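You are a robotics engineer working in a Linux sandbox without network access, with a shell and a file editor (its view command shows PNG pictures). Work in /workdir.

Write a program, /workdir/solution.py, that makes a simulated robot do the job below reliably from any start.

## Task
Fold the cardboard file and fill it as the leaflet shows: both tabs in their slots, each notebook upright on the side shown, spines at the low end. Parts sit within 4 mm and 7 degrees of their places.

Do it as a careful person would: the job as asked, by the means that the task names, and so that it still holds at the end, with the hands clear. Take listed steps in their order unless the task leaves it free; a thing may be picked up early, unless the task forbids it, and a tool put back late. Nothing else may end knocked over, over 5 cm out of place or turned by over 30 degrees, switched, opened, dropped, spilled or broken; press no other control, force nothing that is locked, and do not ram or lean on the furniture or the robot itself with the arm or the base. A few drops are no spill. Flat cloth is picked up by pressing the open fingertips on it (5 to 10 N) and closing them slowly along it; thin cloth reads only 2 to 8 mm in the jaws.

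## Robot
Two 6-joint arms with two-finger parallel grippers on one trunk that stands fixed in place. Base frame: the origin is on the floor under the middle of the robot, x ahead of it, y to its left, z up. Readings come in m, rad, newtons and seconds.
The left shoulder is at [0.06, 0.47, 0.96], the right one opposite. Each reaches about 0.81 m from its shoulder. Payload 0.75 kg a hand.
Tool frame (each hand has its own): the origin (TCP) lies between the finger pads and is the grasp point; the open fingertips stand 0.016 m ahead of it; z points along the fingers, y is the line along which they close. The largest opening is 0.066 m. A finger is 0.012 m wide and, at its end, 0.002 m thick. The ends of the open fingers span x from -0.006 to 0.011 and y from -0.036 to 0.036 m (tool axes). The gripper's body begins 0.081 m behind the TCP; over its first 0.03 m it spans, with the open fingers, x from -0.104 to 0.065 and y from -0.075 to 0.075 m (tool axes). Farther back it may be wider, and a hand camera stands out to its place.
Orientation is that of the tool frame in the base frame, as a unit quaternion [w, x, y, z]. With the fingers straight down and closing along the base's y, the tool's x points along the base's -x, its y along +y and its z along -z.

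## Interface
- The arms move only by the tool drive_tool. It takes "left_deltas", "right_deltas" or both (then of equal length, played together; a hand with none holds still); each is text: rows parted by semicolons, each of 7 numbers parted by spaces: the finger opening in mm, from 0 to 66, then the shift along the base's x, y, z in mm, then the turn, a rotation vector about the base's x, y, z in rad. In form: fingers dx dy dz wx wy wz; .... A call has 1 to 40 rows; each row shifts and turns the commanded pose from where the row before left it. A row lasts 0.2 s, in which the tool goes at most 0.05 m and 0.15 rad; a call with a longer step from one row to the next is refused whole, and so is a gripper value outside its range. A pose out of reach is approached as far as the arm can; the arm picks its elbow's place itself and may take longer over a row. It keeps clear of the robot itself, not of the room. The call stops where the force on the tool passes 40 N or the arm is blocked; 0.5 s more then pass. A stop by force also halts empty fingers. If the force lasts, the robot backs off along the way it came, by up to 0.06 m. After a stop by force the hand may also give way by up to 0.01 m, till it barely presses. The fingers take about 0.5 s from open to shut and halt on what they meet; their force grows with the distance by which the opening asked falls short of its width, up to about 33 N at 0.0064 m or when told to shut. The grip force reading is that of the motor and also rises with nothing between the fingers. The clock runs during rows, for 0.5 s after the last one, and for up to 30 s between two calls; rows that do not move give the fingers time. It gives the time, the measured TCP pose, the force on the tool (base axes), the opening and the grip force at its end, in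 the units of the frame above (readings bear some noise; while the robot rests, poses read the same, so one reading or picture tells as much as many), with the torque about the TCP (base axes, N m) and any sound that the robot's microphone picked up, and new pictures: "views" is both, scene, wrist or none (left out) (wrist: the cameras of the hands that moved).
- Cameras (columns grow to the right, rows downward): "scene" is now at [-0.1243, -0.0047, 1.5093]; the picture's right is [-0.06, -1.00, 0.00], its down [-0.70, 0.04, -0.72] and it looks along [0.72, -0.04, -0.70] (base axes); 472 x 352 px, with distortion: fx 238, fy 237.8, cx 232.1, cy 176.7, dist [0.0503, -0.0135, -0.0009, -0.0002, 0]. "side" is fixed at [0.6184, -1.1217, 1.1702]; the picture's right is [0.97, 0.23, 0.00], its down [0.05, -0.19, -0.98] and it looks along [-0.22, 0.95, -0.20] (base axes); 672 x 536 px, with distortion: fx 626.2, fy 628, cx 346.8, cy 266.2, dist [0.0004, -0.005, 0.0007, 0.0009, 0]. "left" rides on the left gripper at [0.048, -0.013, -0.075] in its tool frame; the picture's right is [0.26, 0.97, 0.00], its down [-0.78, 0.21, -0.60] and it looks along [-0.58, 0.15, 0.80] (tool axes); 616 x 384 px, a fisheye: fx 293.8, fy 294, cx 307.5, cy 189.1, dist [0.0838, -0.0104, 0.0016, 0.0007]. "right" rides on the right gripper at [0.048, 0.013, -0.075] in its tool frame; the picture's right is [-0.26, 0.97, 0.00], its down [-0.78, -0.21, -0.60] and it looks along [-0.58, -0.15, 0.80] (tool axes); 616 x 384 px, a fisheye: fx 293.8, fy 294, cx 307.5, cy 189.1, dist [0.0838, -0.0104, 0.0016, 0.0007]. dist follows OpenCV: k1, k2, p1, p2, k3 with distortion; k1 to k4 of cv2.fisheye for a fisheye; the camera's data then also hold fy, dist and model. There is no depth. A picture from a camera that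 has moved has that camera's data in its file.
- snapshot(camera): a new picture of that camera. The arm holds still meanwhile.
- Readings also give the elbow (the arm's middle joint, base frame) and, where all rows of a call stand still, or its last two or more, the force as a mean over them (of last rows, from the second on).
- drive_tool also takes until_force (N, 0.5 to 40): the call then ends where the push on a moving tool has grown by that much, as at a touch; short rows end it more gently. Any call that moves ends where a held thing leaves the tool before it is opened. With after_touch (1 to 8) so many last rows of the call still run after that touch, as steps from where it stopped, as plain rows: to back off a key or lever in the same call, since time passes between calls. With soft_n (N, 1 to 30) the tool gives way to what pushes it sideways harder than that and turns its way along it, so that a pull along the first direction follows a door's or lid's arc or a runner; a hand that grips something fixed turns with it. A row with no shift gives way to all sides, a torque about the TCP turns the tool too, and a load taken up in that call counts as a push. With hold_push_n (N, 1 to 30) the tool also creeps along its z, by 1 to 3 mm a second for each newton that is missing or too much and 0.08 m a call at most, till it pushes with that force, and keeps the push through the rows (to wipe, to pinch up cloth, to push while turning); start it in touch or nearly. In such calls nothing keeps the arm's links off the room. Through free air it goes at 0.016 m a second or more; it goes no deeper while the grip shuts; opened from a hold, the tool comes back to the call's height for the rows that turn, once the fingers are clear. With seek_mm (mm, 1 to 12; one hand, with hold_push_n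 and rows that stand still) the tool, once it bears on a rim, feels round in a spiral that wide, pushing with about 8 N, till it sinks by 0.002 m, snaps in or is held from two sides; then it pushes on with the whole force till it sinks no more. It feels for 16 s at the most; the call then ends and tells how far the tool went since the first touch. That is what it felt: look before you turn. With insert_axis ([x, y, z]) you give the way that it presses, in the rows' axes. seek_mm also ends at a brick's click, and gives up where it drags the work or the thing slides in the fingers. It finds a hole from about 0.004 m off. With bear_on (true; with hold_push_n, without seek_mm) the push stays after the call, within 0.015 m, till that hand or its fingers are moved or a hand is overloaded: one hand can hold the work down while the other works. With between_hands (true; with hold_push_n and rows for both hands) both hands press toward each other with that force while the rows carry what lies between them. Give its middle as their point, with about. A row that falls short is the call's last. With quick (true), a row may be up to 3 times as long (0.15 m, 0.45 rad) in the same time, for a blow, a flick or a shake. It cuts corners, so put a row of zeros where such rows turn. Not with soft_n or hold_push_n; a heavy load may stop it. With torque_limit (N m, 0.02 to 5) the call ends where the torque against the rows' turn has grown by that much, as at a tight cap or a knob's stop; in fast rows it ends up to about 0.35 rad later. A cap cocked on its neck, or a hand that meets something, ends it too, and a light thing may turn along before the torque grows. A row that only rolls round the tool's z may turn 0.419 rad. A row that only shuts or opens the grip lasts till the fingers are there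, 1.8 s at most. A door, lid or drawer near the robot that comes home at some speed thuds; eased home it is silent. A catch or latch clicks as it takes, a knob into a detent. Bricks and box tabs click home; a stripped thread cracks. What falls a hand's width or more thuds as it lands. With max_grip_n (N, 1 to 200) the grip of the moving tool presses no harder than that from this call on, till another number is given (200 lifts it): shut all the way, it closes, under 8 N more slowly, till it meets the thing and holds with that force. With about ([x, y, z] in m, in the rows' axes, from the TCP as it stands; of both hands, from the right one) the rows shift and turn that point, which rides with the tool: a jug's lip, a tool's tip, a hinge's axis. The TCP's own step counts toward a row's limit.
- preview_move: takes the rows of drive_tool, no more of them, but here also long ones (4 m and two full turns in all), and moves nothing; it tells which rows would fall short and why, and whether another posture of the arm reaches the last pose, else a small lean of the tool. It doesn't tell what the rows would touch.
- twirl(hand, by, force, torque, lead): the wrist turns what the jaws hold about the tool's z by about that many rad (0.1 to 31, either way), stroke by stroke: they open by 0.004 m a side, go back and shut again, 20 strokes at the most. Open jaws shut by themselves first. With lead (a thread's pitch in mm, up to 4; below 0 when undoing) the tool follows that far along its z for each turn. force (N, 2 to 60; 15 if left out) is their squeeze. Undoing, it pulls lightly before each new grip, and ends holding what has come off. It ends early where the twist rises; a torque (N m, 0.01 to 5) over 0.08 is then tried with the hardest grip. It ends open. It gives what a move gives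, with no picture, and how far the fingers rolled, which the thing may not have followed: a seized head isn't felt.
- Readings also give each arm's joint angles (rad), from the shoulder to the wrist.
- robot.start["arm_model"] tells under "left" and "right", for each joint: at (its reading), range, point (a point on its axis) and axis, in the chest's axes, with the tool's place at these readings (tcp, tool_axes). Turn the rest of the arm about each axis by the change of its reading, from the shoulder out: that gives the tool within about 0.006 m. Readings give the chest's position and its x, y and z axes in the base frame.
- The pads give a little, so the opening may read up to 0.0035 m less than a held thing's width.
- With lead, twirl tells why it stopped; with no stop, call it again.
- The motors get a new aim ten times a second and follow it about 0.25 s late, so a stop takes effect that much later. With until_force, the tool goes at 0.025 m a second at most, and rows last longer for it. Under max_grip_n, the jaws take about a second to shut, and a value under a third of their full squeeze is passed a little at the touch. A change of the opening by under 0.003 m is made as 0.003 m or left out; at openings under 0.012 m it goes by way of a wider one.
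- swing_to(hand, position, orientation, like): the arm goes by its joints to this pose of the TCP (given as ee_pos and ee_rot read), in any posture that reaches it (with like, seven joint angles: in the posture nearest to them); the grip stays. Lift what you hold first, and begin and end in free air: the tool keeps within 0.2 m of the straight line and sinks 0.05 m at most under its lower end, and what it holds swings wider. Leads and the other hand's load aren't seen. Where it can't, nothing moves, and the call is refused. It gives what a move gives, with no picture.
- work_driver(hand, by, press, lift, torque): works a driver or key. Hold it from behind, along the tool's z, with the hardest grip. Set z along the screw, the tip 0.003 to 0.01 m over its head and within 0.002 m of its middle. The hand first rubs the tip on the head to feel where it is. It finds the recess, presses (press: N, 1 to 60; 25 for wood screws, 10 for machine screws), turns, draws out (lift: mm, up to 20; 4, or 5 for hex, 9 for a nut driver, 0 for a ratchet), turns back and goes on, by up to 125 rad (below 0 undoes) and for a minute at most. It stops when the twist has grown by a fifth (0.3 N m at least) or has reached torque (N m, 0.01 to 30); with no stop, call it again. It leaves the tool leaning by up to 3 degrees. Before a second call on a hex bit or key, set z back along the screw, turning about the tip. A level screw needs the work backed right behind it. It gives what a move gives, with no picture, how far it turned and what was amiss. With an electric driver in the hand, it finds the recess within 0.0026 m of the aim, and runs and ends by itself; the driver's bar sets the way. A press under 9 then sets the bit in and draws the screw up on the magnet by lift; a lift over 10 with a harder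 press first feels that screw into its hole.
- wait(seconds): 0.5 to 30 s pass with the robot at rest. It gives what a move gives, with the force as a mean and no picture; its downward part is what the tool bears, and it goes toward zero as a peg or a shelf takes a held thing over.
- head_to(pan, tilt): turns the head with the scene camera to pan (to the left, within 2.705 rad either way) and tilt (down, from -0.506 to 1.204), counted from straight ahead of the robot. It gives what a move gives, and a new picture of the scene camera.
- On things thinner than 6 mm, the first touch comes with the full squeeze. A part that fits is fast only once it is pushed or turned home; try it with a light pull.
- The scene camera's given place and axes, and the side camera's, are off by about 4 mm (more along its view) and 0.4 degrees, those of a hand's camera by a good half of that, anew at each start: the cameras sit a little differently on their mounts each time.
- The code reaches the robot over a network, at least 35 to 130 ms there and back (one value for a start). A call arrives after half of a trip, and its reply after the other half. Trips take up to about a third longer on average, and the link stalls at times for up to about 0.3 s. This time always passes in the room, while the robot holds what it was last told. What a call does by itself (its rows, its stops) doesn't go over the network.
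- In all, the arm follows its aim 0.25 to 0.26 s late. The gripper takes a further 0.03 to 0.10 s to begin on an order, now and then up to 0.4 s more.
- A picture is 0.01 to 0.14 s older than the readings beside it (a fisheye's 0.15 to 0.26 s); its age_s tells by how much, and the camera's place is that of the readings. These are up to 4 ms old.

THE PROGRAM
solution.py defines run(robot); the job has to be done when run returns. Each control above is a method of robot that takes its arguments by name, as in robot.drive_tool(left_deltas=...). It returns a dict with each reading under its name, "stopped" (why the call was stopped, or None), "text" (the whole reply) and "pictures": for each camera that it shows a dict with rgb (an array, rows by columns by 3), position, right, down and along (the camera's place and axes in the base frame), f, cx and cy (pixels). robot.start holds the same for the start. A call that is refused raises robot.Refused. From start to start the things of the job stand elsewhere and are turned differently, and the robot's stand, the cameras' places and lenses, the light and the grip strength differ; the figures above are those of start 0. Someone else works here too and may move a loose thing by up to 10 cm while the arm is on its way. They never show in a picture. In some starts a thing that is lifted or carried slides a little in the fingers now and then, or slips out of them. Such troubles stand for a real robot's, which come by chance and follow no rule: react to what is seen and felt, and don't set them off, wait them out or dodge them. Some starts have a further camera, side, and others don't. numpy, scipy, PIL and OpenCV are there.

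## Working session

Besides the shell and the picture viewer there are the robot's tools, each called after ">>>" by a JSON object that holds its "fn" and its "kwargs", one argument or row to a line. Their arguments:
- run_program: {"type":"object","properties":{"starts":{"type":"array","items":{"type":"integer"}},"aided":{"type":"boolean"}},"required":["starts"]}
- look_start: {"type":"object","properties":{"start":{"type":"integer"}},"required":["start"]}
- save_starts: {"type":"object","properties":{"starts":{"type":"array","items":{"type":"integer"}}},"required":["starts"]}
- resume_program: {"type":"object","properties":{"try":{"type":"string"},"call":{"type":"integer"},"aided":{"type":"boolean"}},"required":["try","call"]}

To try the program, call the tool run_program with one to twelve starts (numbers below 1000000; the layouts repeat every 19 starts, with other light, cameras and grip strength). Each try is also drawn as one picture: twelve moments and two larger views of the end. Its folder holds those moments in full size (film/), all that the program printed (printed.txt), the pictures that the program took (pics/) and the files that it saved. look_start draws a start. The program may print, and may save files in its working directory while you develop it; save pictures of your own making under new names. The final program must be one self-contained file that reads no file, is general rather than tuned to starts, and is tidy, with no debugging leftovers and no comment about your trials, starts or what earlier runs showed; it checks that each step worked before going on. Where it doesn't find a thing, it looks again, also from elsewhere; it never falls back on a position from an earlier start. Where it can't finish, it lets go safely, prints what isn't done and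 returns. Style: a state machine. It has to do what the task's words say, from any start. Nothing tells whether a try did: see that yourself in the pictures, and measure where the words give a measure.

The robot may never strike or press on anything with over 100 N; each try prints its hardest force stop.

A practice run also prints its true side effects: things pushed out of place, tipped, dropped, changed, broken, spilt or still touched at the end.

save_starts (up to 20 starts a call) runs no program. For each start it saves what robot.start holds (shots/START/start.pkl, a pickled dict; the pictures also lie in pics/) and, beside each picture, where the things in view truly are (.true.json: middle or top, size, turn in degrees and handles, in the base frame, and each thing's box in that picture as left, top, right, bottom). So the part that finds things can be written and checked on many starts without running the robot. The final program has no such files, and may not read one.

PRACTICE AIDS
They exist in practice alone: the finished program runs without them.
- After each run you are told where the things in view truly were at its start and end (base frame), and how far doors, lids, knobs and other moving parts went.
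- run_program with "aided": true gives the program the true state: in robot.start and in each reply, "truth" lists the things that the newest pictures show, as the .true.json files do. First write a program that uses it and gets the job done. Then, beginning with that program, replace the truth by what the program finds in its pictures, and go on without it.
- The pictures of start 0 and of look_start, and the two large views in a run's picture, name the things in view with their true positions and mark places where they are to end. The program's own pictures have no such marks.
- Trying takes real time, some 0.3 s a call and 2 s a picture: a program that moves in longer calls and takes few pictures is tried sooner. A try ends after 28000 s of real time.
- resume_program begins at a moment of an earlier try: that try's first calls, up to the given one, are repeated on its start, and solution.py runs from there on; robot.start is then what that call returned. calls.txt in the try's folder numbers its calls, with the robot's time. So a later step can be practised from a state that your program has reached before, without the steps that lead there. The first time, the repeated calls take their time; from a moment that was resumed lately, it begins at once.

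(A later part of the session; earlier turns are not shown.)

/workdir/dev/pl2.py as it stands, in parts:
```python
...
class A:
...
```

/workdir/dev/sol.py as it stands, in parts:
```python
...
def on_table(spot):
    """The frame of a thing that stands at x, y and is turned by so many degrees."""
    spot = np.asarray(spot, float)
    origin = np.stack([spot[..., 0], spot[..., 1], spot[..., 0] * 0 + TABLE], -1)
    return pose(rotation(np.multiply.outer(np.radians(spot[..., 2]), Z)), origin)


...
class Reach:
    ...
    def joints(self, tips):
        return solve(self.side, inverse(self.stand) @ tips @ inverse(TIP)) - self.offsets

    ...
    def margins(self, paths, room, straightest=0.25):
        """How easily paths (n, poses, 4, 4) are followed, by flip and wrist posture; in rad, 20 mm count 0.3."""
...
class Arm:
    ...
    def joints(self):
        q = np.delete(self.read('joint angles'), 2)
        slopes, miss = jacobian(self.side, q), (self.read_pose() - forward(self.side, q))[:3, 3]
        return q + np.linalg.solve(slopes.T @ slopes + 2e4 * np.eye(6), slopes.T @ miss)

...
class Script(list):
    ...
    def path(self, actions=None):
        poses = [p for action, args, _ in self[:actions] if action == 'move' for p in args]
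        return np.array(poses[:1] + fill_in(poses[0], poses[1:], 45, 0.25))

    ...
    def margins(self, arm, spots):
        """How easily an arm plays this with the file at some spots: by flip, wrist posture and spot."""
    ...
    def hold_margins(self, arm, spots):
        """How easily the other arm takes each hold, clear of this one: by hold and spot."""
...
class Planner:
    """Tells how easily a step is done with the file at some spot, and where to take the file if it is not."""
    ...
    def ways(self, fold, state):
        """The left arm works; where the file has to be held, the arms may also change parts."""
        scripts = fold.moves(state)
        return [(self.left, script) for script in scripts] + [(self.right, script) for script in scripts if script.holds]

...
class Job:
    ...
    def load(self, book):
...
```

>>> {"fn": "run_program", "kwargs": {
  "starts": [17,13,6,8],
  "aided": true
}}

```text
start 17: the program ran to its end; ended at 933 s after 608 calls; force stops 0; side effects: none; picture: runs/074_start17/film.png
truly, at the start (base frame, m): cardboard file middle [0.476, 0.315, 0.741], turned -85.0 degrees; orange notebook middle [0.462, -0.075, 0.842], turned -27.0 degrees; green notebook middle [0.429, -0.139, 0.855], turned -27.0 degrees; cardboard file first side tall ear middle [0.395, 0.2, 0.741], turned to 0.0 degrees (shut 90.0, open 0.0); cardboard file first side middle [0.395, 0.297, 0.741], turned to -0.0 degrees (shut 90.0, open 0.0); blue plug middle [0.532, -0.529, 0.746], turned 0.0 degrees; cardboard file tall outer wall middle [0.489, 0.158, 0.741], turned to 0.0 degrees (shut 90.0, open 0.0); cardboard file first side low ear middle [0.408, 0.417, 0.741], turned to 0.0 degrees (shut 90.0, open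 0.0); cardboard file tall wall top middle [0.495, 0.094, 0.741], turned to -0.0 degrees (shut 90.0, open 0.0); green plug middle [0.63, -0.527, 0.746], turned 0.0 degrees; cardboard file second side middle [0.558, 0.311, 0.741], turned to -0.0 degrees (shut 90.0, open 0.0); cardboard file low outer wall middle [0.465, 0.441, 0.741], turned to 0.0 degrees (shut 90.0, open 0.0); cardboard file second side tall ear middle [0.574, 0.216, 0.741], turned to 0.0 degrees (shut 90.0, open 0.0); cardboard file low wall top middle [0.462, 0.474, 0.741], turned to -0.0 degrees (shut 90.0, open 0.0); cardboard file second side low ear middle [0.525, 0.427, 0.741], turned to 0.0 degrees (shut 90.0, open 0.0); cardboard file tall inner wall middle [0.5, 0.032, 0.741], turned to -0.0 degrees (shut 90.0, open 0.0)
truly, at the end (base frame, m): cardboard file middle [0.418, 0.184, 0.741], turned 128.0 degrees; orange notebook middle [0.462, -0.075, 0.842], turned -27.0 degrees; green notebook middle [0.429, -0.139, 0.855], turned -27.0 degrees; cardboard file tall inner wall middle [0.343, 0.281, 0.865], turned to 1.8 degrees (shut 90.0, open 0.0); cardboard file tall wall top middle [0.31, 0.323, 0.832], turned to 99.8 degrees (shut 90.0, open 0.0); cardboard file first side tall ear middle [0.406, 0.303, 0.792], turned to 56.8 degrees (shut 90.0, open 0.0); blue plug middle [0.532, -0.529, 0.746], turned 0.0 degrees; cardboard file tall outer wall middle [0.333, 0.293, 0.786], turned to 47.2 degrees (shut 90.0, open 0.0); cardboard file first side middle [0.463, 0.234, 0.778], turned to 46.5 degrees (shut 90.0, open 0.0); green plug middle [0.63, -0.527, 0.746], turned 0.0 degrees; cardboard file second side tall ear middle [0.303, 0.222, 0.789], turned to 57.2 degrees (shut 90.0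, open 0.0); green plug middle [0.682, -0.535, 0.746], turned 0.0 degrees
truly, parts that move: cardboard file first side tall ear turns from 90 (shut) to 0 (open) degrees: 0 at the start, 0 to 108 on the way, 56.8 at the end; cardboard file first side turns from 90 (shut) to 0 (open) degrees: -0 at the start, -0 to 95.6 on the way, 46.5 at the end; cardboard file tall outer wall turns from 90 (shut) to 0 (open) degrees: 0 at the start, -1.9 to 90.1 on the way, 47.2 at the end; cardboard file first side low ear turns from 90 (shut) to 0 (open) degrees: 0 at the start, 0 to 136 on the way, 84.3 at the end; cardboard file tall wall top turns from 90 (shut) to 0 (open) degrees: -0 at the start, -0.1 to 158.6 on the way, 99.8 at the end; cardboard file second side turns from 90 (shut) to 0 (open) degrees: -0 at the start, -0 to 95.6 on the way, 41.9 at the end; cardboard file low outer wall turns from 90 (shut) to 0 (open) degrees: 0 at the start, -2.4 to 103.3 on the way, 84.3 at the end; cardboard file second side tall ear turns from 90 (shut) to 0 (open) degrees: 0 at the start, 0 to 108.4 on the way, 57.2 at the end

start 13: the program ran to its end; ended at 1003 s after 616 calls; force stops 0; side effects: none; picture: runs/074_start13/film.png
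truly, at the start (base frame, m): cardboard file middle [0.403, 0.194, 0.741], turned -73.0 degrees; orange notebook middle [0.687, -0.124, 0.842], turned 24.0 degrees; green notebook middle [0.716, -0.19, 0.855], turned 24.0 degrees; cardboard file first side middle [0.328, 0.159, 0.741], turned to -0.0 degrees (shut 90.0, open 0.0); cardboard file first side tall ear middle [0.348, 0.065, 0.741], turned to 0.0 degrees (shut 90.0, open 0.0); cardboard file tall outer wall middle [0.449, 0.043, 0.741], turned to 0.0 degrees (shut 90.0, open 0.0); cardboard file first side low ear middle [0.316, 0.279, 0.741], turned to 0.0 degrees (shut 90.0, open 0.0); cardboard file second side middle [0.484, 0.206, 0.741], turned to -0.0 degrees (shut 90.0, open 0.0); cardboard file second side tall ear middle [0.52, 0.117, 0.741], turned to 0.0 degrees (shut 90.0, open 0.0); cardboard file low outer wall middle [0.366, 0.315, 0.741], turned to 0.0 degrees (shut 90.0, open 0.0); cardboard file tall inner wall middle [0.485, -0.078, 0.741], turned to -0.0 degrees (shut 90.0, open 0.0); cardboard file tall wall top middle [0.467, -0.019, 0.741], turned to -0.0 degrees (shut 90.0, open 0.0); cardboard file second side low ear middle [0.428, 0.313, 0.741], turned to 0.0 degrees (shut 90.0, open 0.0); cardboard file low wall top middle [0.357, 0.346, 0.741], turned to -0.0 degrees (shut 90.0, open 0.0); cardboard file low inner wall middle [0.348, 0.376, 0.741], turned to -0.0 degrees (shut 90.0, open 0.0); notebook rack middle [0.701, -0.157, 0.775], turned -66.0 degrees
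truly, at the end (base frame, m): cardboard file middle [0.454, 0.025, 0.741], turned 119.0 degrees; orange notebook middle [0.687, -0.124, 0.842], turned 24.0 degrees; green notebook middle [0.716, -0.19, 0.855], turned 24.0 degrees; file leaflet middle [0.689, 0.343, 0.873], turned -49.0 degrees; blue cloth middle [0.459, 0.672, 0.761], its own corners [[0.413, 0.766, 0.741], [0.438, 0.656, 0.741], [0.512, 0.544, 0.741], [0.497, 0.773, 0.744]], 24% lying open; cardboard file tall wall top middle [0.368, 0.18, 0.832], turned to 100.0 degrees (shut 90.0, open 0.0); cardboard file tall inner wall middle [0.394, 0.133, 0.864], turned to 1.8 degrees (shut 90.0, open 0.0)
truly, parts that move: cardboard file first side turns from 90 (shut) to 0 (open) degrees: -0 at the start, -0 to 95.4 on the way, 43.3 at the end; cardboard file first side tall ear turns from 90 (shut) to 0 (open) degrees: 0 at the start, 0 to 109.7 on the way, 58.1 at the end; cardboard file tall outer wall turns from 90 (shut) to 0 (open) degrees: 0 at the start, -1.9 to 90 on the way, 47.2 at the end; cardboard file first side low ear turns from 90 (shut) to 0 (open) degrees: 0 at the start, 0 to 135.6 on the way, 83.7 at the end; cardboard file second side turns from 90 (shut) to 0 (open) degrees: -0 at the start, -0 to 95.4 on the way, 44.6 at the end; cardboard file second side tall ear turns from 90 (shut) to 0 (open) degrees: 0 at the start, 0 to 108 on the way, 57.1 at the end; cardboard file low outer wall turns from 90 (shut) to 0 (open) degrees: 0 at the start, -0.9 to 105.3 on the way, 83.6 at the end; cardboard file tall inner wall turns from 90 (shut) to 0 (open) degrees: -0 at the start, -0.3 to 12.8 on the way, 1.8 at the end

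start 6: the program ran to its end; ended at 1060 s after 673 calls; force stops 0; side effects: none; picture: runs/074_start6/film.png
truly, at the start (base frame, m): cardboard file middle [0.438, 0.364, 0.741], turned -109.0 degrees; orange notebook middle [0.391, -0.088, 0.842], turned -34.0 degrees; green notebook middle [0.35, -0.148, 0.855], turned -34.0 degrees; notebook rack middle [0.37, -0.118, 0.775], turned -124.0 degrees; cardboard file tall inner wall middle [0.344, 0.096, 0.741], turned to -0.0 degrees (shut 90.0, open 0.0); cardboard file first side middle [0.357, 0.38, 0.741], turned to -0.0 degrees (shut 90.0, open 0.0); cardboard file second side middle [0.511, 0.327, 0.741], turned to -0.0 degrees (shut 90.0, open 0.0); cardboard file first side low ear middle [0.418, 0.485, 0.741], turned to 0.0 degrees (shut 90.0, open 0.0); cardboard file tall wall top middle [0.365, 0.155, 0.741], turned to -0.0 degrees (shut 90.0, open 0.0); cardboard file low outer wall middle [0.479, 0.484, 0.741], turned to 0.0 degrees (shut 90.0, open 0.0); cardboard file second side low ear middle [0.528, 0.447, 0.741], turned to 0.0 degrees (shut 90.0, open 0.0); cardboard file first side tall ear middle [0.317, 0.292, 0.741], turned to 0.0 degrees (shut 90.0, open 0.0); cardboard file low wall top middle [0.49, 0.515, 0.741], turned to -0.0 degrees (shut 90.0, open 0.0); cardboard file second side tall ear middle [0.487, 0.233, 0.741], turned to 0.0 degrees (shut 90.0, open 0.0); cardboard file tall outer wall middle [0.386, 0.215, 0.741], turned to 0.0 degrees (shut 90.0, open 0.0); cardboard file low inner wall middle [0.5, 0.544, 0.741], turned to -0.0 degrees (shut 90.0, open 0.0)
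truly, at the end (base frame, m): cardboard file middle [0.394, 0.265, 0.741], turned 131.0 degrees; orange notebook middle [0.477, -0.159, 0.842], turned -75.0 degrees; green notebook middle [0.407, -0.177, 0.855], turned -76.0 degrees; cardboard file tall inner wall middle [0.314, 0.358, 0.865], turned to 1.8 degrees (shut 90.0, open 0.0); cardboard file tall wall top middle [0.279, 0.398, 0.832], turned to 100.0 degrees (shut 90.0, open 0.0); cardboard file first side tall ear middle [0.378, 0.384, 0.79], turned to 58.6 degrees (shut 90.0, open 0.0); cardboard file tall outer wall middle [0.304, 0.37, 0.786], turned to 47.3 degrees (shut 90.0, open 0.0); cardboard file first side middle [0.438, 0.318, 0.776], turned to 44.0 degrees (shut 90.0, open 0.0); blue plug middle [0.532, -0.529, 0.746], turned 0.0 degrees; cardboard file second side tall ear middle [0.279, 0.299, 0.791], turned to 58.4 degrees (shut 90.0, open 0.0); green plug middle [0.63, -0.527, 0.746], turned 0.0 degrees; cardboard file low wall top middle [0.46, 0.189, 0.8], turned to 87.5 degrees (shut 90.0, open 0.0); cardboard file second side middle [0.336, 0.23, 0.777], turned to 45.1 degrees (shut 90.0, open 0.0); cardboard file first side low ear middle [0.488, 0.22, 0.77], turned to 84.0 degrees (shut 90.0, open 0.0); cardboard file low inner wall middle [0.456, 0.194, 0.772], turned to 91.8 degrees (shut 90.0, open 0.0); cardboard file low outer wall middle [0.46, 0.189, 0.771], turned to 83.9 degrees (shut 90.0, open 0.0)
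truly, parts that move: cardboard file tall inner wall turns from 90 (shut) to 0 (open) degrees: -0 at the start, -0 to 13.2 on the way, 1.8 at the end; cardboard file first side turns from 90 (shut) to 0 (open) degrees: -0 at the start, -0 to 95.5 on the way, 44 at the end; cardboard file second side turns from 90 (shut) to 0 (open) degrees: -0 at the start, -0 to 94.9 on the way, 45.1 at the end; cardboard file first side low ear turns from 90 (shut) to 0 (open) degrees: 0 at the start, 0 to 136.3 on the way, 84 at the end; cardboard file tall wall top turns from 90 (shut) to 0 (open) degrees: -0 at the start, -0 to 158.6 on the way, 100 at the end; cardboard file low outer wall turns from 90 (shut) to 0 (open) degrees: 0 at the start, 0 to 103.8 on the way, 83.9 at the end; cardboard file second side low ear turns from 90 (shut) to 0 (open) degrees: 0 at the start, 0 to 135.4 on the way, 83.9 at the end; cardboard file first side tall ear turns from 90 (shut) to 0 (open) degrees: 0 at the start, 0 to 111.1 on the way, 58.6 at the end

start 8: the program ran to its end; ended at 1105 s after 720 calls; force stops 1, the hardest at 43 N; side effects: none; picture: runs/074_start8/film.png
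truly, at the start (base frame, m): cardboard file middle [0.306, 0.155, 0.741], turned -50.0 degrees; orange notebook middle [0.618, -0.105, 0.842], turned 55.0 degrees; green notebook middle [0.676, -0.147, 0.855], turned 55.0 degrees; cardboard file second side middle [0.376, 0.199, 0.741], turned to -0.0 degrees (shut 90.0, open 0.0); cardboard file first side middle [0.251, 0.094, 0.741], turned to -0.0 degrees (shut 90.0, open 0.0); cardboard file second side tall ear middle [0.444, 0.131, 0.741], turned to 0.0 degrees (shut 90.0, open 0.0); cardboard file first side tall ear middle [0.306, 0.015, 0.741], turned to 0.0 degrees (shut 90.0, open 0.0); cardboard file tall outer wall middle [0.408, 0.034, 0.741], turned to 0.0 degrees (shut 90.0, open 0.0); cardboard file second side low ear middle [0.282, 0.275, 0.741], turned to 0.0 degrees (shut 90.0, open 0.0); cardboard file first side low ear middle [0.193, 0.2, 0.741], turned to 0.0 degrees (shut 90.0, open 0.0); cardboard file low outer wall middle [0.225, 0.252, 0.741], turned to 0.0 degrees (shut 90.0, open 0.0); cardboard file low wall top middle [0.204, 0.277, 0.741], turned to -0.0 degrees (shut 90.0, open 0.0); cardboard file tall wall top middle [0.449, -0.015, 0.741], turned to -0.0 degrees (shut 90.0, open 0.0); cardboard file low inner wall middle [0.184, 0.301, 0.741], turned to -0.0 degrees (shut 90.0, open 0.0); cardboard file tall inner wall middle [0.489, -0.063, 0.741], turned to -0.0 degrees (shut 90.0, open 0.0); file leaflet middle [0.599, 0.359, 0.873], turned -54.0 degrees
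truly, at the end (base frame, m): cardboard file middle [0.4, 0.009, 0.741], turned -128.0 degrees; orange notebook middle [0.618, -0.106, 0.842], turned 55.0 degrees; green notebook middle [0.676, -0.147, 0.855], turned 55.0 degrees; file leaflet middle [0.601, 0.36, 0.873], turned -53.0 degrees; blue cloth middle [0.389, 0.672, 0.761], its own corners [[0.342, 0.766, 0.741], [0.367, 0.656, 0.741], [0.441, 0.544, 0.741], [0.426, 0.773, 0.744]], 24% lying open
truly, parts that move: cardboard file second side turns from 90 (shut) to 0 (open) degrees: -0 at the start, -0 to 95.5 on the way, 43.7 at the end; cardboard file first side turns from 90 (shut) to 0 (open) degrees: -0 at the start, -0 to 95.2 on the way, 42.9 at the end; cardboard file second side tall ear turns from 90 (shut) to 0 (open) degrees: 0 at the start, 0 to 108.5 on the way, 57.2 at the end; cardboard file first side tall ear turns from 90 (shut) to 0 (open) degrees: 0 at the start, 0 to 109.3 on the way, 57.7 at the end; cardboard file tall outer wall turns from 90 (shut) to 0 (open) degrees: 0 at the start, -1.7 to 90.9 on the way, 46.9 at the end; cardboard file second side low ear turns from 90 (shut) to 0 (open) degrees: 0 at the start, 0 to 134.9 on the way, 83.2 at the end; cardboard file first side low ear turns from 90 (shut) to 0 (open) degrees: 0 at the start, 0 to 135.9 on the way, 83.2 at the end; cardboard file low outer wall turns from 90 (shut) to 0 (open) degrees: 0 at the start, -1.7 to 103.3 on the way, 83.1 at the end
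```

```bash
cd /workdir; dev/o . "raise low"
```

```text
074_start13
 330 raise low:9(0.28) @424,138,-21 F 44/73/58 S 48/73/57 L 46/1/1 T 37/1/1 
 101/11/9 T 36/1/1 dx 1 tilt 1 tip [-71 -1 99] w 0 
 105/24/13 T 36/1/1 dx 1 tilt 1 tip [-55 -1 86] w 0 
 98/75/12 T 36/1/1 dx 1 tilt 1 tip [-54 -1 60] w 0 
 88/118/10 T 36/1/1 dx 1 tilt 1 tip [-66 0 44] w 0 
 62/150/8 T 36/1/1 dx 1 tilt 1 tip [-85 0 29] w 0 
 370 curl low:6(0.47) @426,141,-21 F 43/69/58 S 46/66/57 L 57/82/2 T 36/1/1 
 394 latch low:0(0.32) @444,137,-21 F 43/84/58 S 46/84/57 L 84/88/92 T 35/1/1 slip click slip
 408 slide l [440 20 120] @441,18,119 F 43/84/58 S 46/84/57 L 84/88/92 T 35/1/1 
 84/88/92 T 76/11/10 dx -0 tilt 1 tip [123 -1 205] w 0 
 84/88/92 T 88/14/13 dx -0 tilt 0 tip [ 76 -1 190] w 0 
 84/88/92 T 84/74/13 dx -1 tilt 0 tip [ 48 -1 137] w 0 
 84/88/92 T 62/120/10 dx -1 tilt 0 tip [63 0 95] w 0 
 84/88/92 T 45/150/9 dx -1 tilt 0 tip [92 -1 54] w 0 
 448 curl tall:3(0.43) @444,19,119 F 43/84/58 S 46/84/57 L 84/88/92 T 44/85/2 
 84/88/92 T 44/130/5 dx 0 tilt 1 tip [154 -1 76] w 60 
 84/88/92 T 66/123/4 dx 0 tilt 1 tip [110 -2 92] w 60 
 84/88/92 T 90/118/4 dx -0 tilt 1 tip [68 -2 87] w 60 
 84/88/92 T 89/139/6 dx -1 tilt 1 tip [68 -2 42] w 60 
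 84/88/92 T 85/156/6 dx -6 tilt 0 tip [82 -4 39] w 32 slip
 84/88/92 T 84/158/5 dx -3 tilt 1 tip [85 -2 40] w 29 
 84/88/92 T 83/158/5 dx -2 tilt 1 tip [87 -2 41] w 29 
 84/88/92 T 83/158/6 dx -0 tilt 1 tip [89 -1 42] w 29 
 84/88/92 T 83/158/6 dx -0 tilt 1 tip [89 -1 42] w 28 
 504 latch tall:1(0.36) @450,20,119 F 43/84/58 S 46/84/57 L 84/88/92 T 46/99/2 
 84/88/92 T 48/122/2 dx 1 tilt 1 tip [150 0 83] w 60 
 84/88/92 T 68/119/3 dx 1 tilt 0 tip [106 0 96] w 60 
 84/88/92 T 90/120/3 dx -0 tilt 0 tip [68 -2 88] w 60 
 84/88/92 T 88/143/5 dx -2 tilt 0 tip [69 -1 39] w 59 
 84/88/92 T 84/158/5 dx -5 tilt 0 tip [82 -2 37] w 32 
 84/88/92 T 84/158/5 dx -2 tilt 1 tip [85 -3 40] w 30 
 84/88/92 T 83/158/5 dx -2 tilt 1 tip [86 -3 41] w 29 
 84/88/92 T 82/158/6 dx 1 tilt 2 tip [89 -2 42] w 29 
 84/88/92 T 82/158/6 dx 1 tilt 2 tip [89 -2 42] w 29 
 560 latch tall:0(0.25) @452,22,119 F 43/84/58 S 45/84/57 L 84/88/92 T 47/100/2 
 84/88/92 T 49/130/3 dx 1 tilt 1 tip [150 0 81] w 60 
 84/88/92 T 68/123/3 dx 1 tilt 1 tip [108 -1 93] w 60 
 84/88/92 T 90/120/3 dx -1 tilt 1 tip [68 -2 87] w 60 
 84/88/92 T 89/141/5 dx -2 tilt 1 tip [67 -2 42] w 60 
 84/88/92 T 85/159/4 dx -5 tilt 1 tip [81 -4 38] w 31 
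 84/88/92 T 84/158/5 dx -2 tilt 1 tip [85 -3 40] w 30 
 84/88/92 T 83/158/6 dx -1 tilt 1 tip [87 -2 41] w 29 
 84/88/92 T 82/158/6 dx 1 tilt 2 tip [90 -2 42] w 29 
 84/88/92 T 82/158/6 dx 1 tilt 2 tip [90 -2 42] w 29 
 615 latch tall:1(0.36) @454,26,119 F 43/84/58 S 45/84/57 L 84/88/92 T 47/100/2 
END (look) sim 1003 real 1238
074_start17
 312 raise low:14(0.29) @490,221,-69 F 47/73/57 S 44/73/57 L 47/1/1 T 38/1/1 
 100/10/8 T 38/1/1 dx 1 tilt 1 tip [-71 1 99] w 0 
 103/26/13 T 38/1/1 dx 2 tilt 1 tip [-55 1 87] w 0 
 96/74/12 T 38/1/1 dx 2 tilt 0 tip [-54 1 61] w 0 
 86/117/10 T 38/1/1 dx 1 tilt 0 tip [-67 0 45] w 0 
 64/149/8 T 38/1/1 dx 1 tilt 0 tip [-85 1 28] w 0 
 351 curl low:0(0.33) @492,221,-69 F 47/66/57 S 44/70/57 L 56/81/2 T 38/1/1 
 375 latch low:0(0.59) @496,200,-69 F 46/84/57 S 44/84/57 L 84/84/95 T 35/1/1 slip slip slip slip slip click
 391 slide l [400 180 130] @404,177,130 F 46/84/57 S 44/84/57 L 84/84/95 T 37/1/1 
 84/84/95 T 76/11/10 dx -0 tilt 1 tip [123 -2 206] w 0 
 84/84/95 T 87/17/14 dx -0 tilt 1 tip [ 77 1 190] w 0 
 84/84/95 T 87/71/13 dx -0 tilt 0 tip [ 50 -1 136] w 0 
 84/84/95 T 64/118/9 dx -0 tilt 0 tip [62 0 95] w 0 
 84/84/95 T 47/148/9 dx -0 tilt 0 tip [93 0 56] w 0 
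 432 curl tall:6(0.43) @407,179,130 F 46/84/57 S 44/84/57 L 84/84/95 T 45/84/2 
 84/84/95 T 47/124/4 dx 1 tilt 0 tip [153 0 81] w 60 
 84/84/95 T 67/120/4 dx 1 tilt 1 tip [107 -1 93] w 60 
 84/84/95 T 90/119/4 dx -1 tilt 1 tip [68 -2 86] w 60 
 84/84/95 T 89/139/6 dx -2 tilt 1 tip [68 0 42] w 60 
 84/84/95 T 84/157/5 dx -5 tilt 0 tip [83 -3 40] w 33 slip
 84/84/95 T 83/158/5 dx -5 tilt 1 tip [84 -2 41] w 28 
 84/84/95 T 83/158/6 dx -4 tilt 1 tip [86 -2 42] w 28 
 84/84/95 T 82/158/6 dx -2 tilt 1 tip [88 -1 43] w 27 
 84/84/95 T 82/158/6 dx -2 tilt 1 tip [89 -1 43] w 27 
 490 latch tall:0(0.24) @413,180,129 F 46/84/57 S 43/84/57 L 84/84/95 T 46/99/2 
 84/84/95 T 48/132/4 dx 0 tilt 0 tip [151 0 78] w 60 
 84/84/95 T 67/124/3 dx -0 tilt 0 tip [109 0 91] w 60 
 84/84/95 T 90/120/3 dx -0 tilt 0 tip [68 -1 86] w 60 
 84/84/95 T 89/141/5 dx -2 tilt 0 tip [68 -1 42] w 60 
 84/84/95 T 84/158/4 dx -5 tilt 0 tip [83 -3 40] w 33 
 84/84/95 T 83/158/5 dx -4 tilt 1 tip [85 -4 42] w 28 
 84/84/95 T 83/158/5 dx -3 tilt 1 tip [87 -3 42] w 28 
 84/84/95 T 83/158/6 dx -1 tilt 1 tip [89 -3 43] w 28 
 84/84/95 T 83/158/6 dx -1 tilt 1 tip [89 -3 43] w 28 
 548 latch tall:1(0.23) @416,181,129 F 46/84/57 S 42/84/57 L 84/84/95 T 48/100/2 
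 84/84/95 T 50/124/2 dx 1 tilt 1 tip [149 -1 85] w 59 
 84/84/95 T 68/120/3 dx 0 tilt 1 tip [105 0 96] w 60 
 84/84/95 T 89/122/3 dx -0 tilt 1 tip [69 -1 86] w 60 
 84/84/95 T 89/141/5 dx -2 tilt 1 tip [68 0 42] w 60 
 84/84/95 T 84/158/4 dx -5 tilt 1 tip [82 -3 40] w 33 
 84/84/95 T 84/159/5 dx -5 tilt 1 tip [83 -3 41] w 29 
 84/84/95 T 83/158/5 dx -3 tilt 1 tip [87 -3 42] w 28 
 84/84/95 T 83/158/6 dx -1 tilt 1 tip [89 -2 43] w 28 
 84/84/95 T 83/158/6 dx -1 tilt 1 tip [89 -2 43] w 28 
 607 latch tall:0(0.22) @418,184,128 F 46/84/57 S 42/84/57 L 84/84/95 T 47/100/2 
END (look) sim 932 real 1145
074_start6
 369 raise low:8(0.29) @508,144,-88 F 43/74/58 S 47/72/58 L 48/1/1 T 37/1/1 
 100/10/8 T 37/1/1 dx -0 tilt 1 tip [-73 0 99] w 0 
 104/26/13 T 37/1/1 dx 0 tilt 1 tip [-56 3 87] w 0 
 98/70/12 T 37/1/1 dx 0 tilt 1 tip [-53 3 63] w 0 
 88/116/10 T 37/1/1 dx 0 tilt 0 tip [-66 1 44] w 0 
 62/150/8 T 37/1/1 dx 0 tilt 0 tip [-85 1 27] w 0 
 410 curl low:0(0.33) @511,144,-88 F 44/66/58 S 46/65/58 L 56/82/2 T 36/1/1 
 433 latch low:0(0.44) @509,125,-88 F 44/84/58 S 46/84/58 L 84/87/92 T 34/1/1 slip slip click
 448 slide l [420 300 110] @419,299,110 F 44/84/58 S 46/84/58 L 84/87/92 T 35/1/1 
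 463 slide l [380 260 130] @384,261,130 F 44/84/58 S 46/84/58 L 84/87/92 T 35/1/1 
 84/87/92 T 77/10/9 dx 1 tilt 0 tip [123 -1 206] w 0 
 84/87/92 T 89/15/13 dx 1 tilt 0 tip [ 76 -2 189] w 0 
 84/87/92 T 88/69/13 dx 1 tilt 0 tip [ 47 -2 136] w 0 
 84/87/92 T 65/118/10 dx 1 tilt 0 tip [64 -1 95] w 0 
 84/87/92 T 50/148/9 dx 1 tilt 0 tip [91 -2 55] w 0 
 502 curl tall:6(0.25) @383,261,130 F 44/84/59 S 46/84/58 L 84/87/92 T 45/83/2 
 84/87/92 T 44/130/5 dx 1 tilt 1 tip [156 2 75] w 60 
 84/87/92 T 68/122/4 dx 1 tilt 0 tip [108 -1 92] w 60 
 84/87/92 T 91/118/4 dx -0 tilt 1 tip [68 -1 86] w 60 
 84/87/92 T 90/139/6 dx -2 tilt 0 tip [68 -1 41] w 60 
 84/88/92 T 86/156/6 dx -5 tilt 0 tip [82 -1 40] w 32 slip
 84/88/92 T 84/158/5 dx -5 tilt 1 tip [85 -1 41] w 29 
 84/88/92 T 83/158/5 dx -3 tilt 1 tip [87 0 42] w 28 
 84/88/92 T 82/158/6 dx -2 tilt 1 tip [89 0 43] w 28 
 84/88/92 T 82/158/6 dx -2 tilt 1 tip [89 0 43] w 28 
 558 latch tall:1(0.25) @389,262,130 F 44/84/59 S 46/84/58 L 84/88/92 T 47/99/2 
 84/88/92 T 49/121/3 dx 1 tilt 0 tip [150 -3 84] w 60 
 84/88/92 T 69/118/3 dx 1 tilt 0 tip [104 -1 96] w 60 
 84/88/92 T 90/120/3 dx 0 tilt 0 tip [69 0 86] w 60 
 84/88/92 T 90/141/5 dx -1 tilt 0 tip [69 1 41] w 60 
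 84/88/92 T 86/156/5 dx -5 tilt 0 tip [82 -2 40] w 32 
 84/88/92 T 84/158/5 dx -2 tilt 1 tip [87 -1 42] w 29 
 84/88/92 T 83/158/5 dx -1 tilt 1 tip [88 -1 42] w 29 
 84/88/92 T 83/158/5 dx -0 tilt 1 tip [89 -1 42] w 28 
 84/88/92 T 83/158/5 dx -0 tilt 1 tip [89 0 42] w 28 
 615 latch tall:0(0.25) @391,264,130 F 44/84/59 S 45/84/58 L 84/88/92 T 48/100/2 
 84/88/92 T 50/118/2 dx 1 tilt 0 tip [148 -1 87] w 60 
 84/88/92 T 70/117/2 dx 1 tilt 0 tip [104 -2 97] w 60 
 84/88/92 T 91/119/3 dx -0 tilt 0 tip [68 -1 87] w 60 
 84/88/92 T 88/142/5 dx -1 tilt 0 tip [69 0 40] w 59 
 84/88/92 T 85/158/4 dx -4 tilt 0 tip [83 -2 38] w 32 slip
 84/88/92 T 84/158/5 dx -2 tilt 1 tip [87 -1 41] w 29 
 84/88/92 T 83/158/5 dx -1 tilt 1 tip [88 -1 42] w 29 
 84/88/92 T 83/158/6 dx -0 tilt 1 tip [89 0 43] w 28 
 84/88/92 T 83/158/6 dx -0 tilt 1 tip [89 0 43] w 28 
 672 latch tall:0(0.24) @394,265,131 F 44/84/59 S 45/84/58 L 84/88/92 T 47/100/2 
END (look) sim 1060 real 1334
074_start8
 421 raise low:16(0.28) @444,237,-70 F 45/72/58 S 44/72/57 L 46/1/1 T 35/1/1 
 437 slide l [ 380 20 -130] @381,20,-130 F 44/72/58 S 44/72/57 L 45/1/1 T 34/1/1 
 100/11/10 T 34/1/1 dx -1 tilt 0 tip [-73 1 98] w 0 
 103/26/14 T 34/1/1 dx -1 tilt 0 tip [-56 2 87] w 0 
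 96/71/13 T 34/1/1 dx -1 tilt 0 tip [-53 2 62] w 0 
 85/110/10 T 34/1/1 dx -2 tilt 0 tip [-67 1 46] w 0 
 64/145/9 T 34/1/1 dx -2 tilt 0 tip [-85 1 29] w 0 
 475 curl low:4(0.33) @383,21,-130 F 44/70/58 S 44/71/57 L 55/79/2 T 34/1/1 
 500 latch low:0(0.39) @371,3,-130 F 44/83/58 S 44/83/57 L 83/84/95 T 33/1/1 slip slip slip click
 83/84/95 T 75/10/10 dx 0 tilt 1 tip [132 22 210] w 0 SHORT right hand out of reach, approached as far as the arm can: row 5 (row 5: the arm would meet the robo
 83/84/95 T 85/16/14 dx 1 tilt 0 tip [ 86 22 194] w 0 
 83/84/95 T 87/63/14 dx 1 tilt 0 tip [ 58 21 141] w 0 
 83/84/95 T 67/116/9 dx 1 tilt 0 tip [ 71 21 101] w 0 
 83/84/95 T 47/149/9 dx 1 tilt 0 tip [101 18 58] w 0 
 541 curl tall:18(0.33) @372,0,-130 F 44/83/58 S 44/83/57 L 83/84/95 T 44/84/2 
 83/84/95 T 28/147/2 dx -11 tilt 1 tip [164 7 70] w 62 
 83/84/95 T 33/129/3 dx -19 tilt 1 tip [146 10 79] w 66 STOP the force on the tool passed its limit at 43 N
 83/84/95 T 50/134/5 dx -19 tilt 1 tip [69 -2 88] w 60 
 83/84/95 T 36/158/8 dx -19 tilt 1 tip [68 -1 45] w 60 
 83/84/95 T 26/157/7 dx -19 tilt 1 tip [82 -1 41] w 33 
 83/84/95 T 25/157/7 dx -19 tilt 1 tip [88 -2 41] w 22 
 83/84/95 T 25/157/7 dx -19 tilt 1 tip [91 -1 41] w 16 
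 83/84/95 T 26/158/7 dx -19 tilt 1 tip [93 -2 41] w 10 
 83/84/95 T 29/158/6 dx -19 tilt 1 tip [94 -2 41] w 0 
 601 latch tall:3(0.31) @390,10,-129 F 44/83/58 S 44/83/57 L 83/84/95 T 38/99/2 
 83/84/95 T 40/138/4 dx 0 tilt 0 tip [162 0 67] w 60 
 83/84/95 T 64/126/3 dx 0 tilt 0 tip [115 0 91] w 60 
 83/84/95 T 91/119/3 dx -1 tilt 0 tip [68 -1 87] w 60 
 83/84/95 T 90/140/5 dx -3 tilt 0 tip [67 -1 43] w 60 
 83/84/95 T 85/158/4 dx -5 tilt 0 tip [82 1 38] w 32 slip
 83/84/95 T 84/159/4 dx -5 tilt 1 tip [84 2 40] w 30 
 83/84/95 T 83/158/5 dx -4 tilt 1 tip [86 2 41] w 29 
 83/84/95 T 83/158/6 dx -2 tilt 1 tip [88 1 42] w 28 
 83/84/95 T 83/158/6 dx -2 tilt 1 tip [88 1 42] w 28 
 660 latch tall:3(0.27) @395,9,-128 F 44/83/58 S 44/83/57 L 83/84/95 T 47/100/2 
 83/84/95 T 48/129/3 dx 0 tilt 0 tip [151 1 81] w 60 
 83/84/95 T 68/123/3 dx 0 tilt 0 tip [108 0 92] w 60 
 83/84/95 T 91/119/3 dx -1 tilt 0 tip [68 0 87] w 60 
 83/84/95 T 90/141/5 dx -3 tilt 0 tip [68 0 42] w 61 
 83/84/95 T 85/159/4 dx -6 tilt 0 tip [81 2 38] w 32 slip
 83/84/95 T 84/159/5 dx -5 tilt 1 tip [84 2 41] w 30 
 83/84/95 T 83/158/5 dx -3 tilt 1 tip [86 2 42] w 29 
 83/84/95 T 83/158/6 dx -2 tilt 1 tip [87 2 42] w 28 
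 83/84/95 T 83/158/6 dx -2 tilt 1 tip [88 1 43] w 28 
 719 latch tall:3(0.33) @400,9,-128 F 43/83/58 S 44/83/57 L 83/84/95 T 47/100/2 
END (look) sim 1105 real 1356
```

```bash
cd /workdir; grep -h SHORT runs/074_start8/out.txt | cut -c1-330; cat runs/074_start8/printed.txt | head; cat > dev/t2.py <<'EOF'
import sys,pickle; sys.path.insert(0,'/workdir/dev')
from pl2 import *
np.set_printoptions(precision=2,suppress=True,linewidth=160)
for mark,fi,way in ((500,14,18),(541,15,3)):
    d,arms,w,_=pickle.load(open('runs/074_start8/mark%d.pkl'%mark,'rb')); room=d['room']; st=d['state']
    L,R=A('left',room),A('right',room); L.partner,R.partner=R,L; L.reach=arms['left']['reach']; R.reach=arms['right']['reach']
    P=Planner(room,L,R); arm,sc=P.ways(FOLDS[fi],st)[way]; m=sc.margins(arm,st[None,:3])[...,0]; f,p=np.unravel_index(m.argmax(),m.shape)
    tips=on_table(st[:3])@sc.path()@(FLIP if f else HERE); q=arm.reach.joints(tips)[p]
    print(arm.side,m.ravel(),'holds',sc.hold_margins(arm,st[None,:3]).ravel())
    for i in (0,2,4,8,len(q)-1): print(q[i],tips[i,:3,3].round(),tips[i,:3,2],tips[i,:3,0])
EOF
python3 dev/t2.py; ls runs/074_start8/pics | wc -l; sed -n 552,562p runs/074_start8/calls.txt | cut -c1-150
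```

```text
      83/84/95 T 75/10/10 dx 0 tilt 1 tip [132  22 210] w 0 SHORT right hand out of reach, approached as far as the arm can: row 5 (row 5: the arm would meet the robo
right [-0.    0.2   0.33 -0.01] holds [ 0.56  0.08  0.28 -0.16 -0.25 -0.25 -0.25 -0.26]
[ 0.08  0.51  2.45  1.07  1.45 -2.52] [ 221. -271.  856.] [-0.44  0.88 -0.18] [-0.27 -0.32 -0.91]
[ 0.35  0.55  2.5   1.36  1.38 -2.6 ] [ 190. -210.  843.] [-0.44  0.88 -0.18] [-0.27 -0.32 -0.91]
[ 0.47  0.28  2.4   1.35  1.26 -2.1 ] [ 220. -174.  892.] [-0.41  0.85 -0.32] [-0.32 -0.46 -0.83]
[ 0.66  0.25  1.89  1.02  1.11 -1.18] [291. -91. 946.] [-0.37  0.72 -0.58] [-0.41 -0.69 -0.6 ]
[0.87 0.57 1.03 0.33 1.68 0.02] [315. -63. 978.] [-0.38  0.14 -0.91] [-0.6  -0.79  0.13]
right [ 0.3  -1.    0.31 -1.  ] holds [ 0.54  0.09  0.28 -0.18 -0.25 -0.25 -0.25 -0.25]
[ 1.15 -0.07  2.23 -0.26  0.54 -1.12] [ 246. -147.  899.] [ 0.27  0.32 -0.91] [ 0.76 -0.65  0.  ]
[ 1.13  0.14  2.21 -0.33  0.36 -1.05] [ 264. -127.  840.] [ 0.27  0.32 -0.91] [ 0.76 -0.65  0.  ]
[ 1.1   0.27  2.06 -0.23  0.44 -1.18] [ 281. -106.  823.] [ 0.23  0.27 -0.93] [ 0.76 -0.65  0.  ]
[ 1.05  0.55  1.51 -0.07  0.99 -1.36] [319. -61. 830.] [ 0.05  0.06 -1.  ] [ 0.76 -0.65  0.  ]
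[ 1.04  0.47  1.37 -0.06  1.28 -1.37] [313. -69. 904.] [ 0.  0. -1.] [ 0.76 -0.65  0.  ]
360
552 932.8 s drive_tool
553 933.6 s drive_tool
554 934.9 s drive_tool
555 937.7 s drive_tool
556 937.7 s snapshot
557 937.8 s snapshot
558 939.2 s drive_tool
559 939.3 s snapshot
560 939.4 s snapshot
561 941.9 s drive_tool
562 942.0 s snapshot
```

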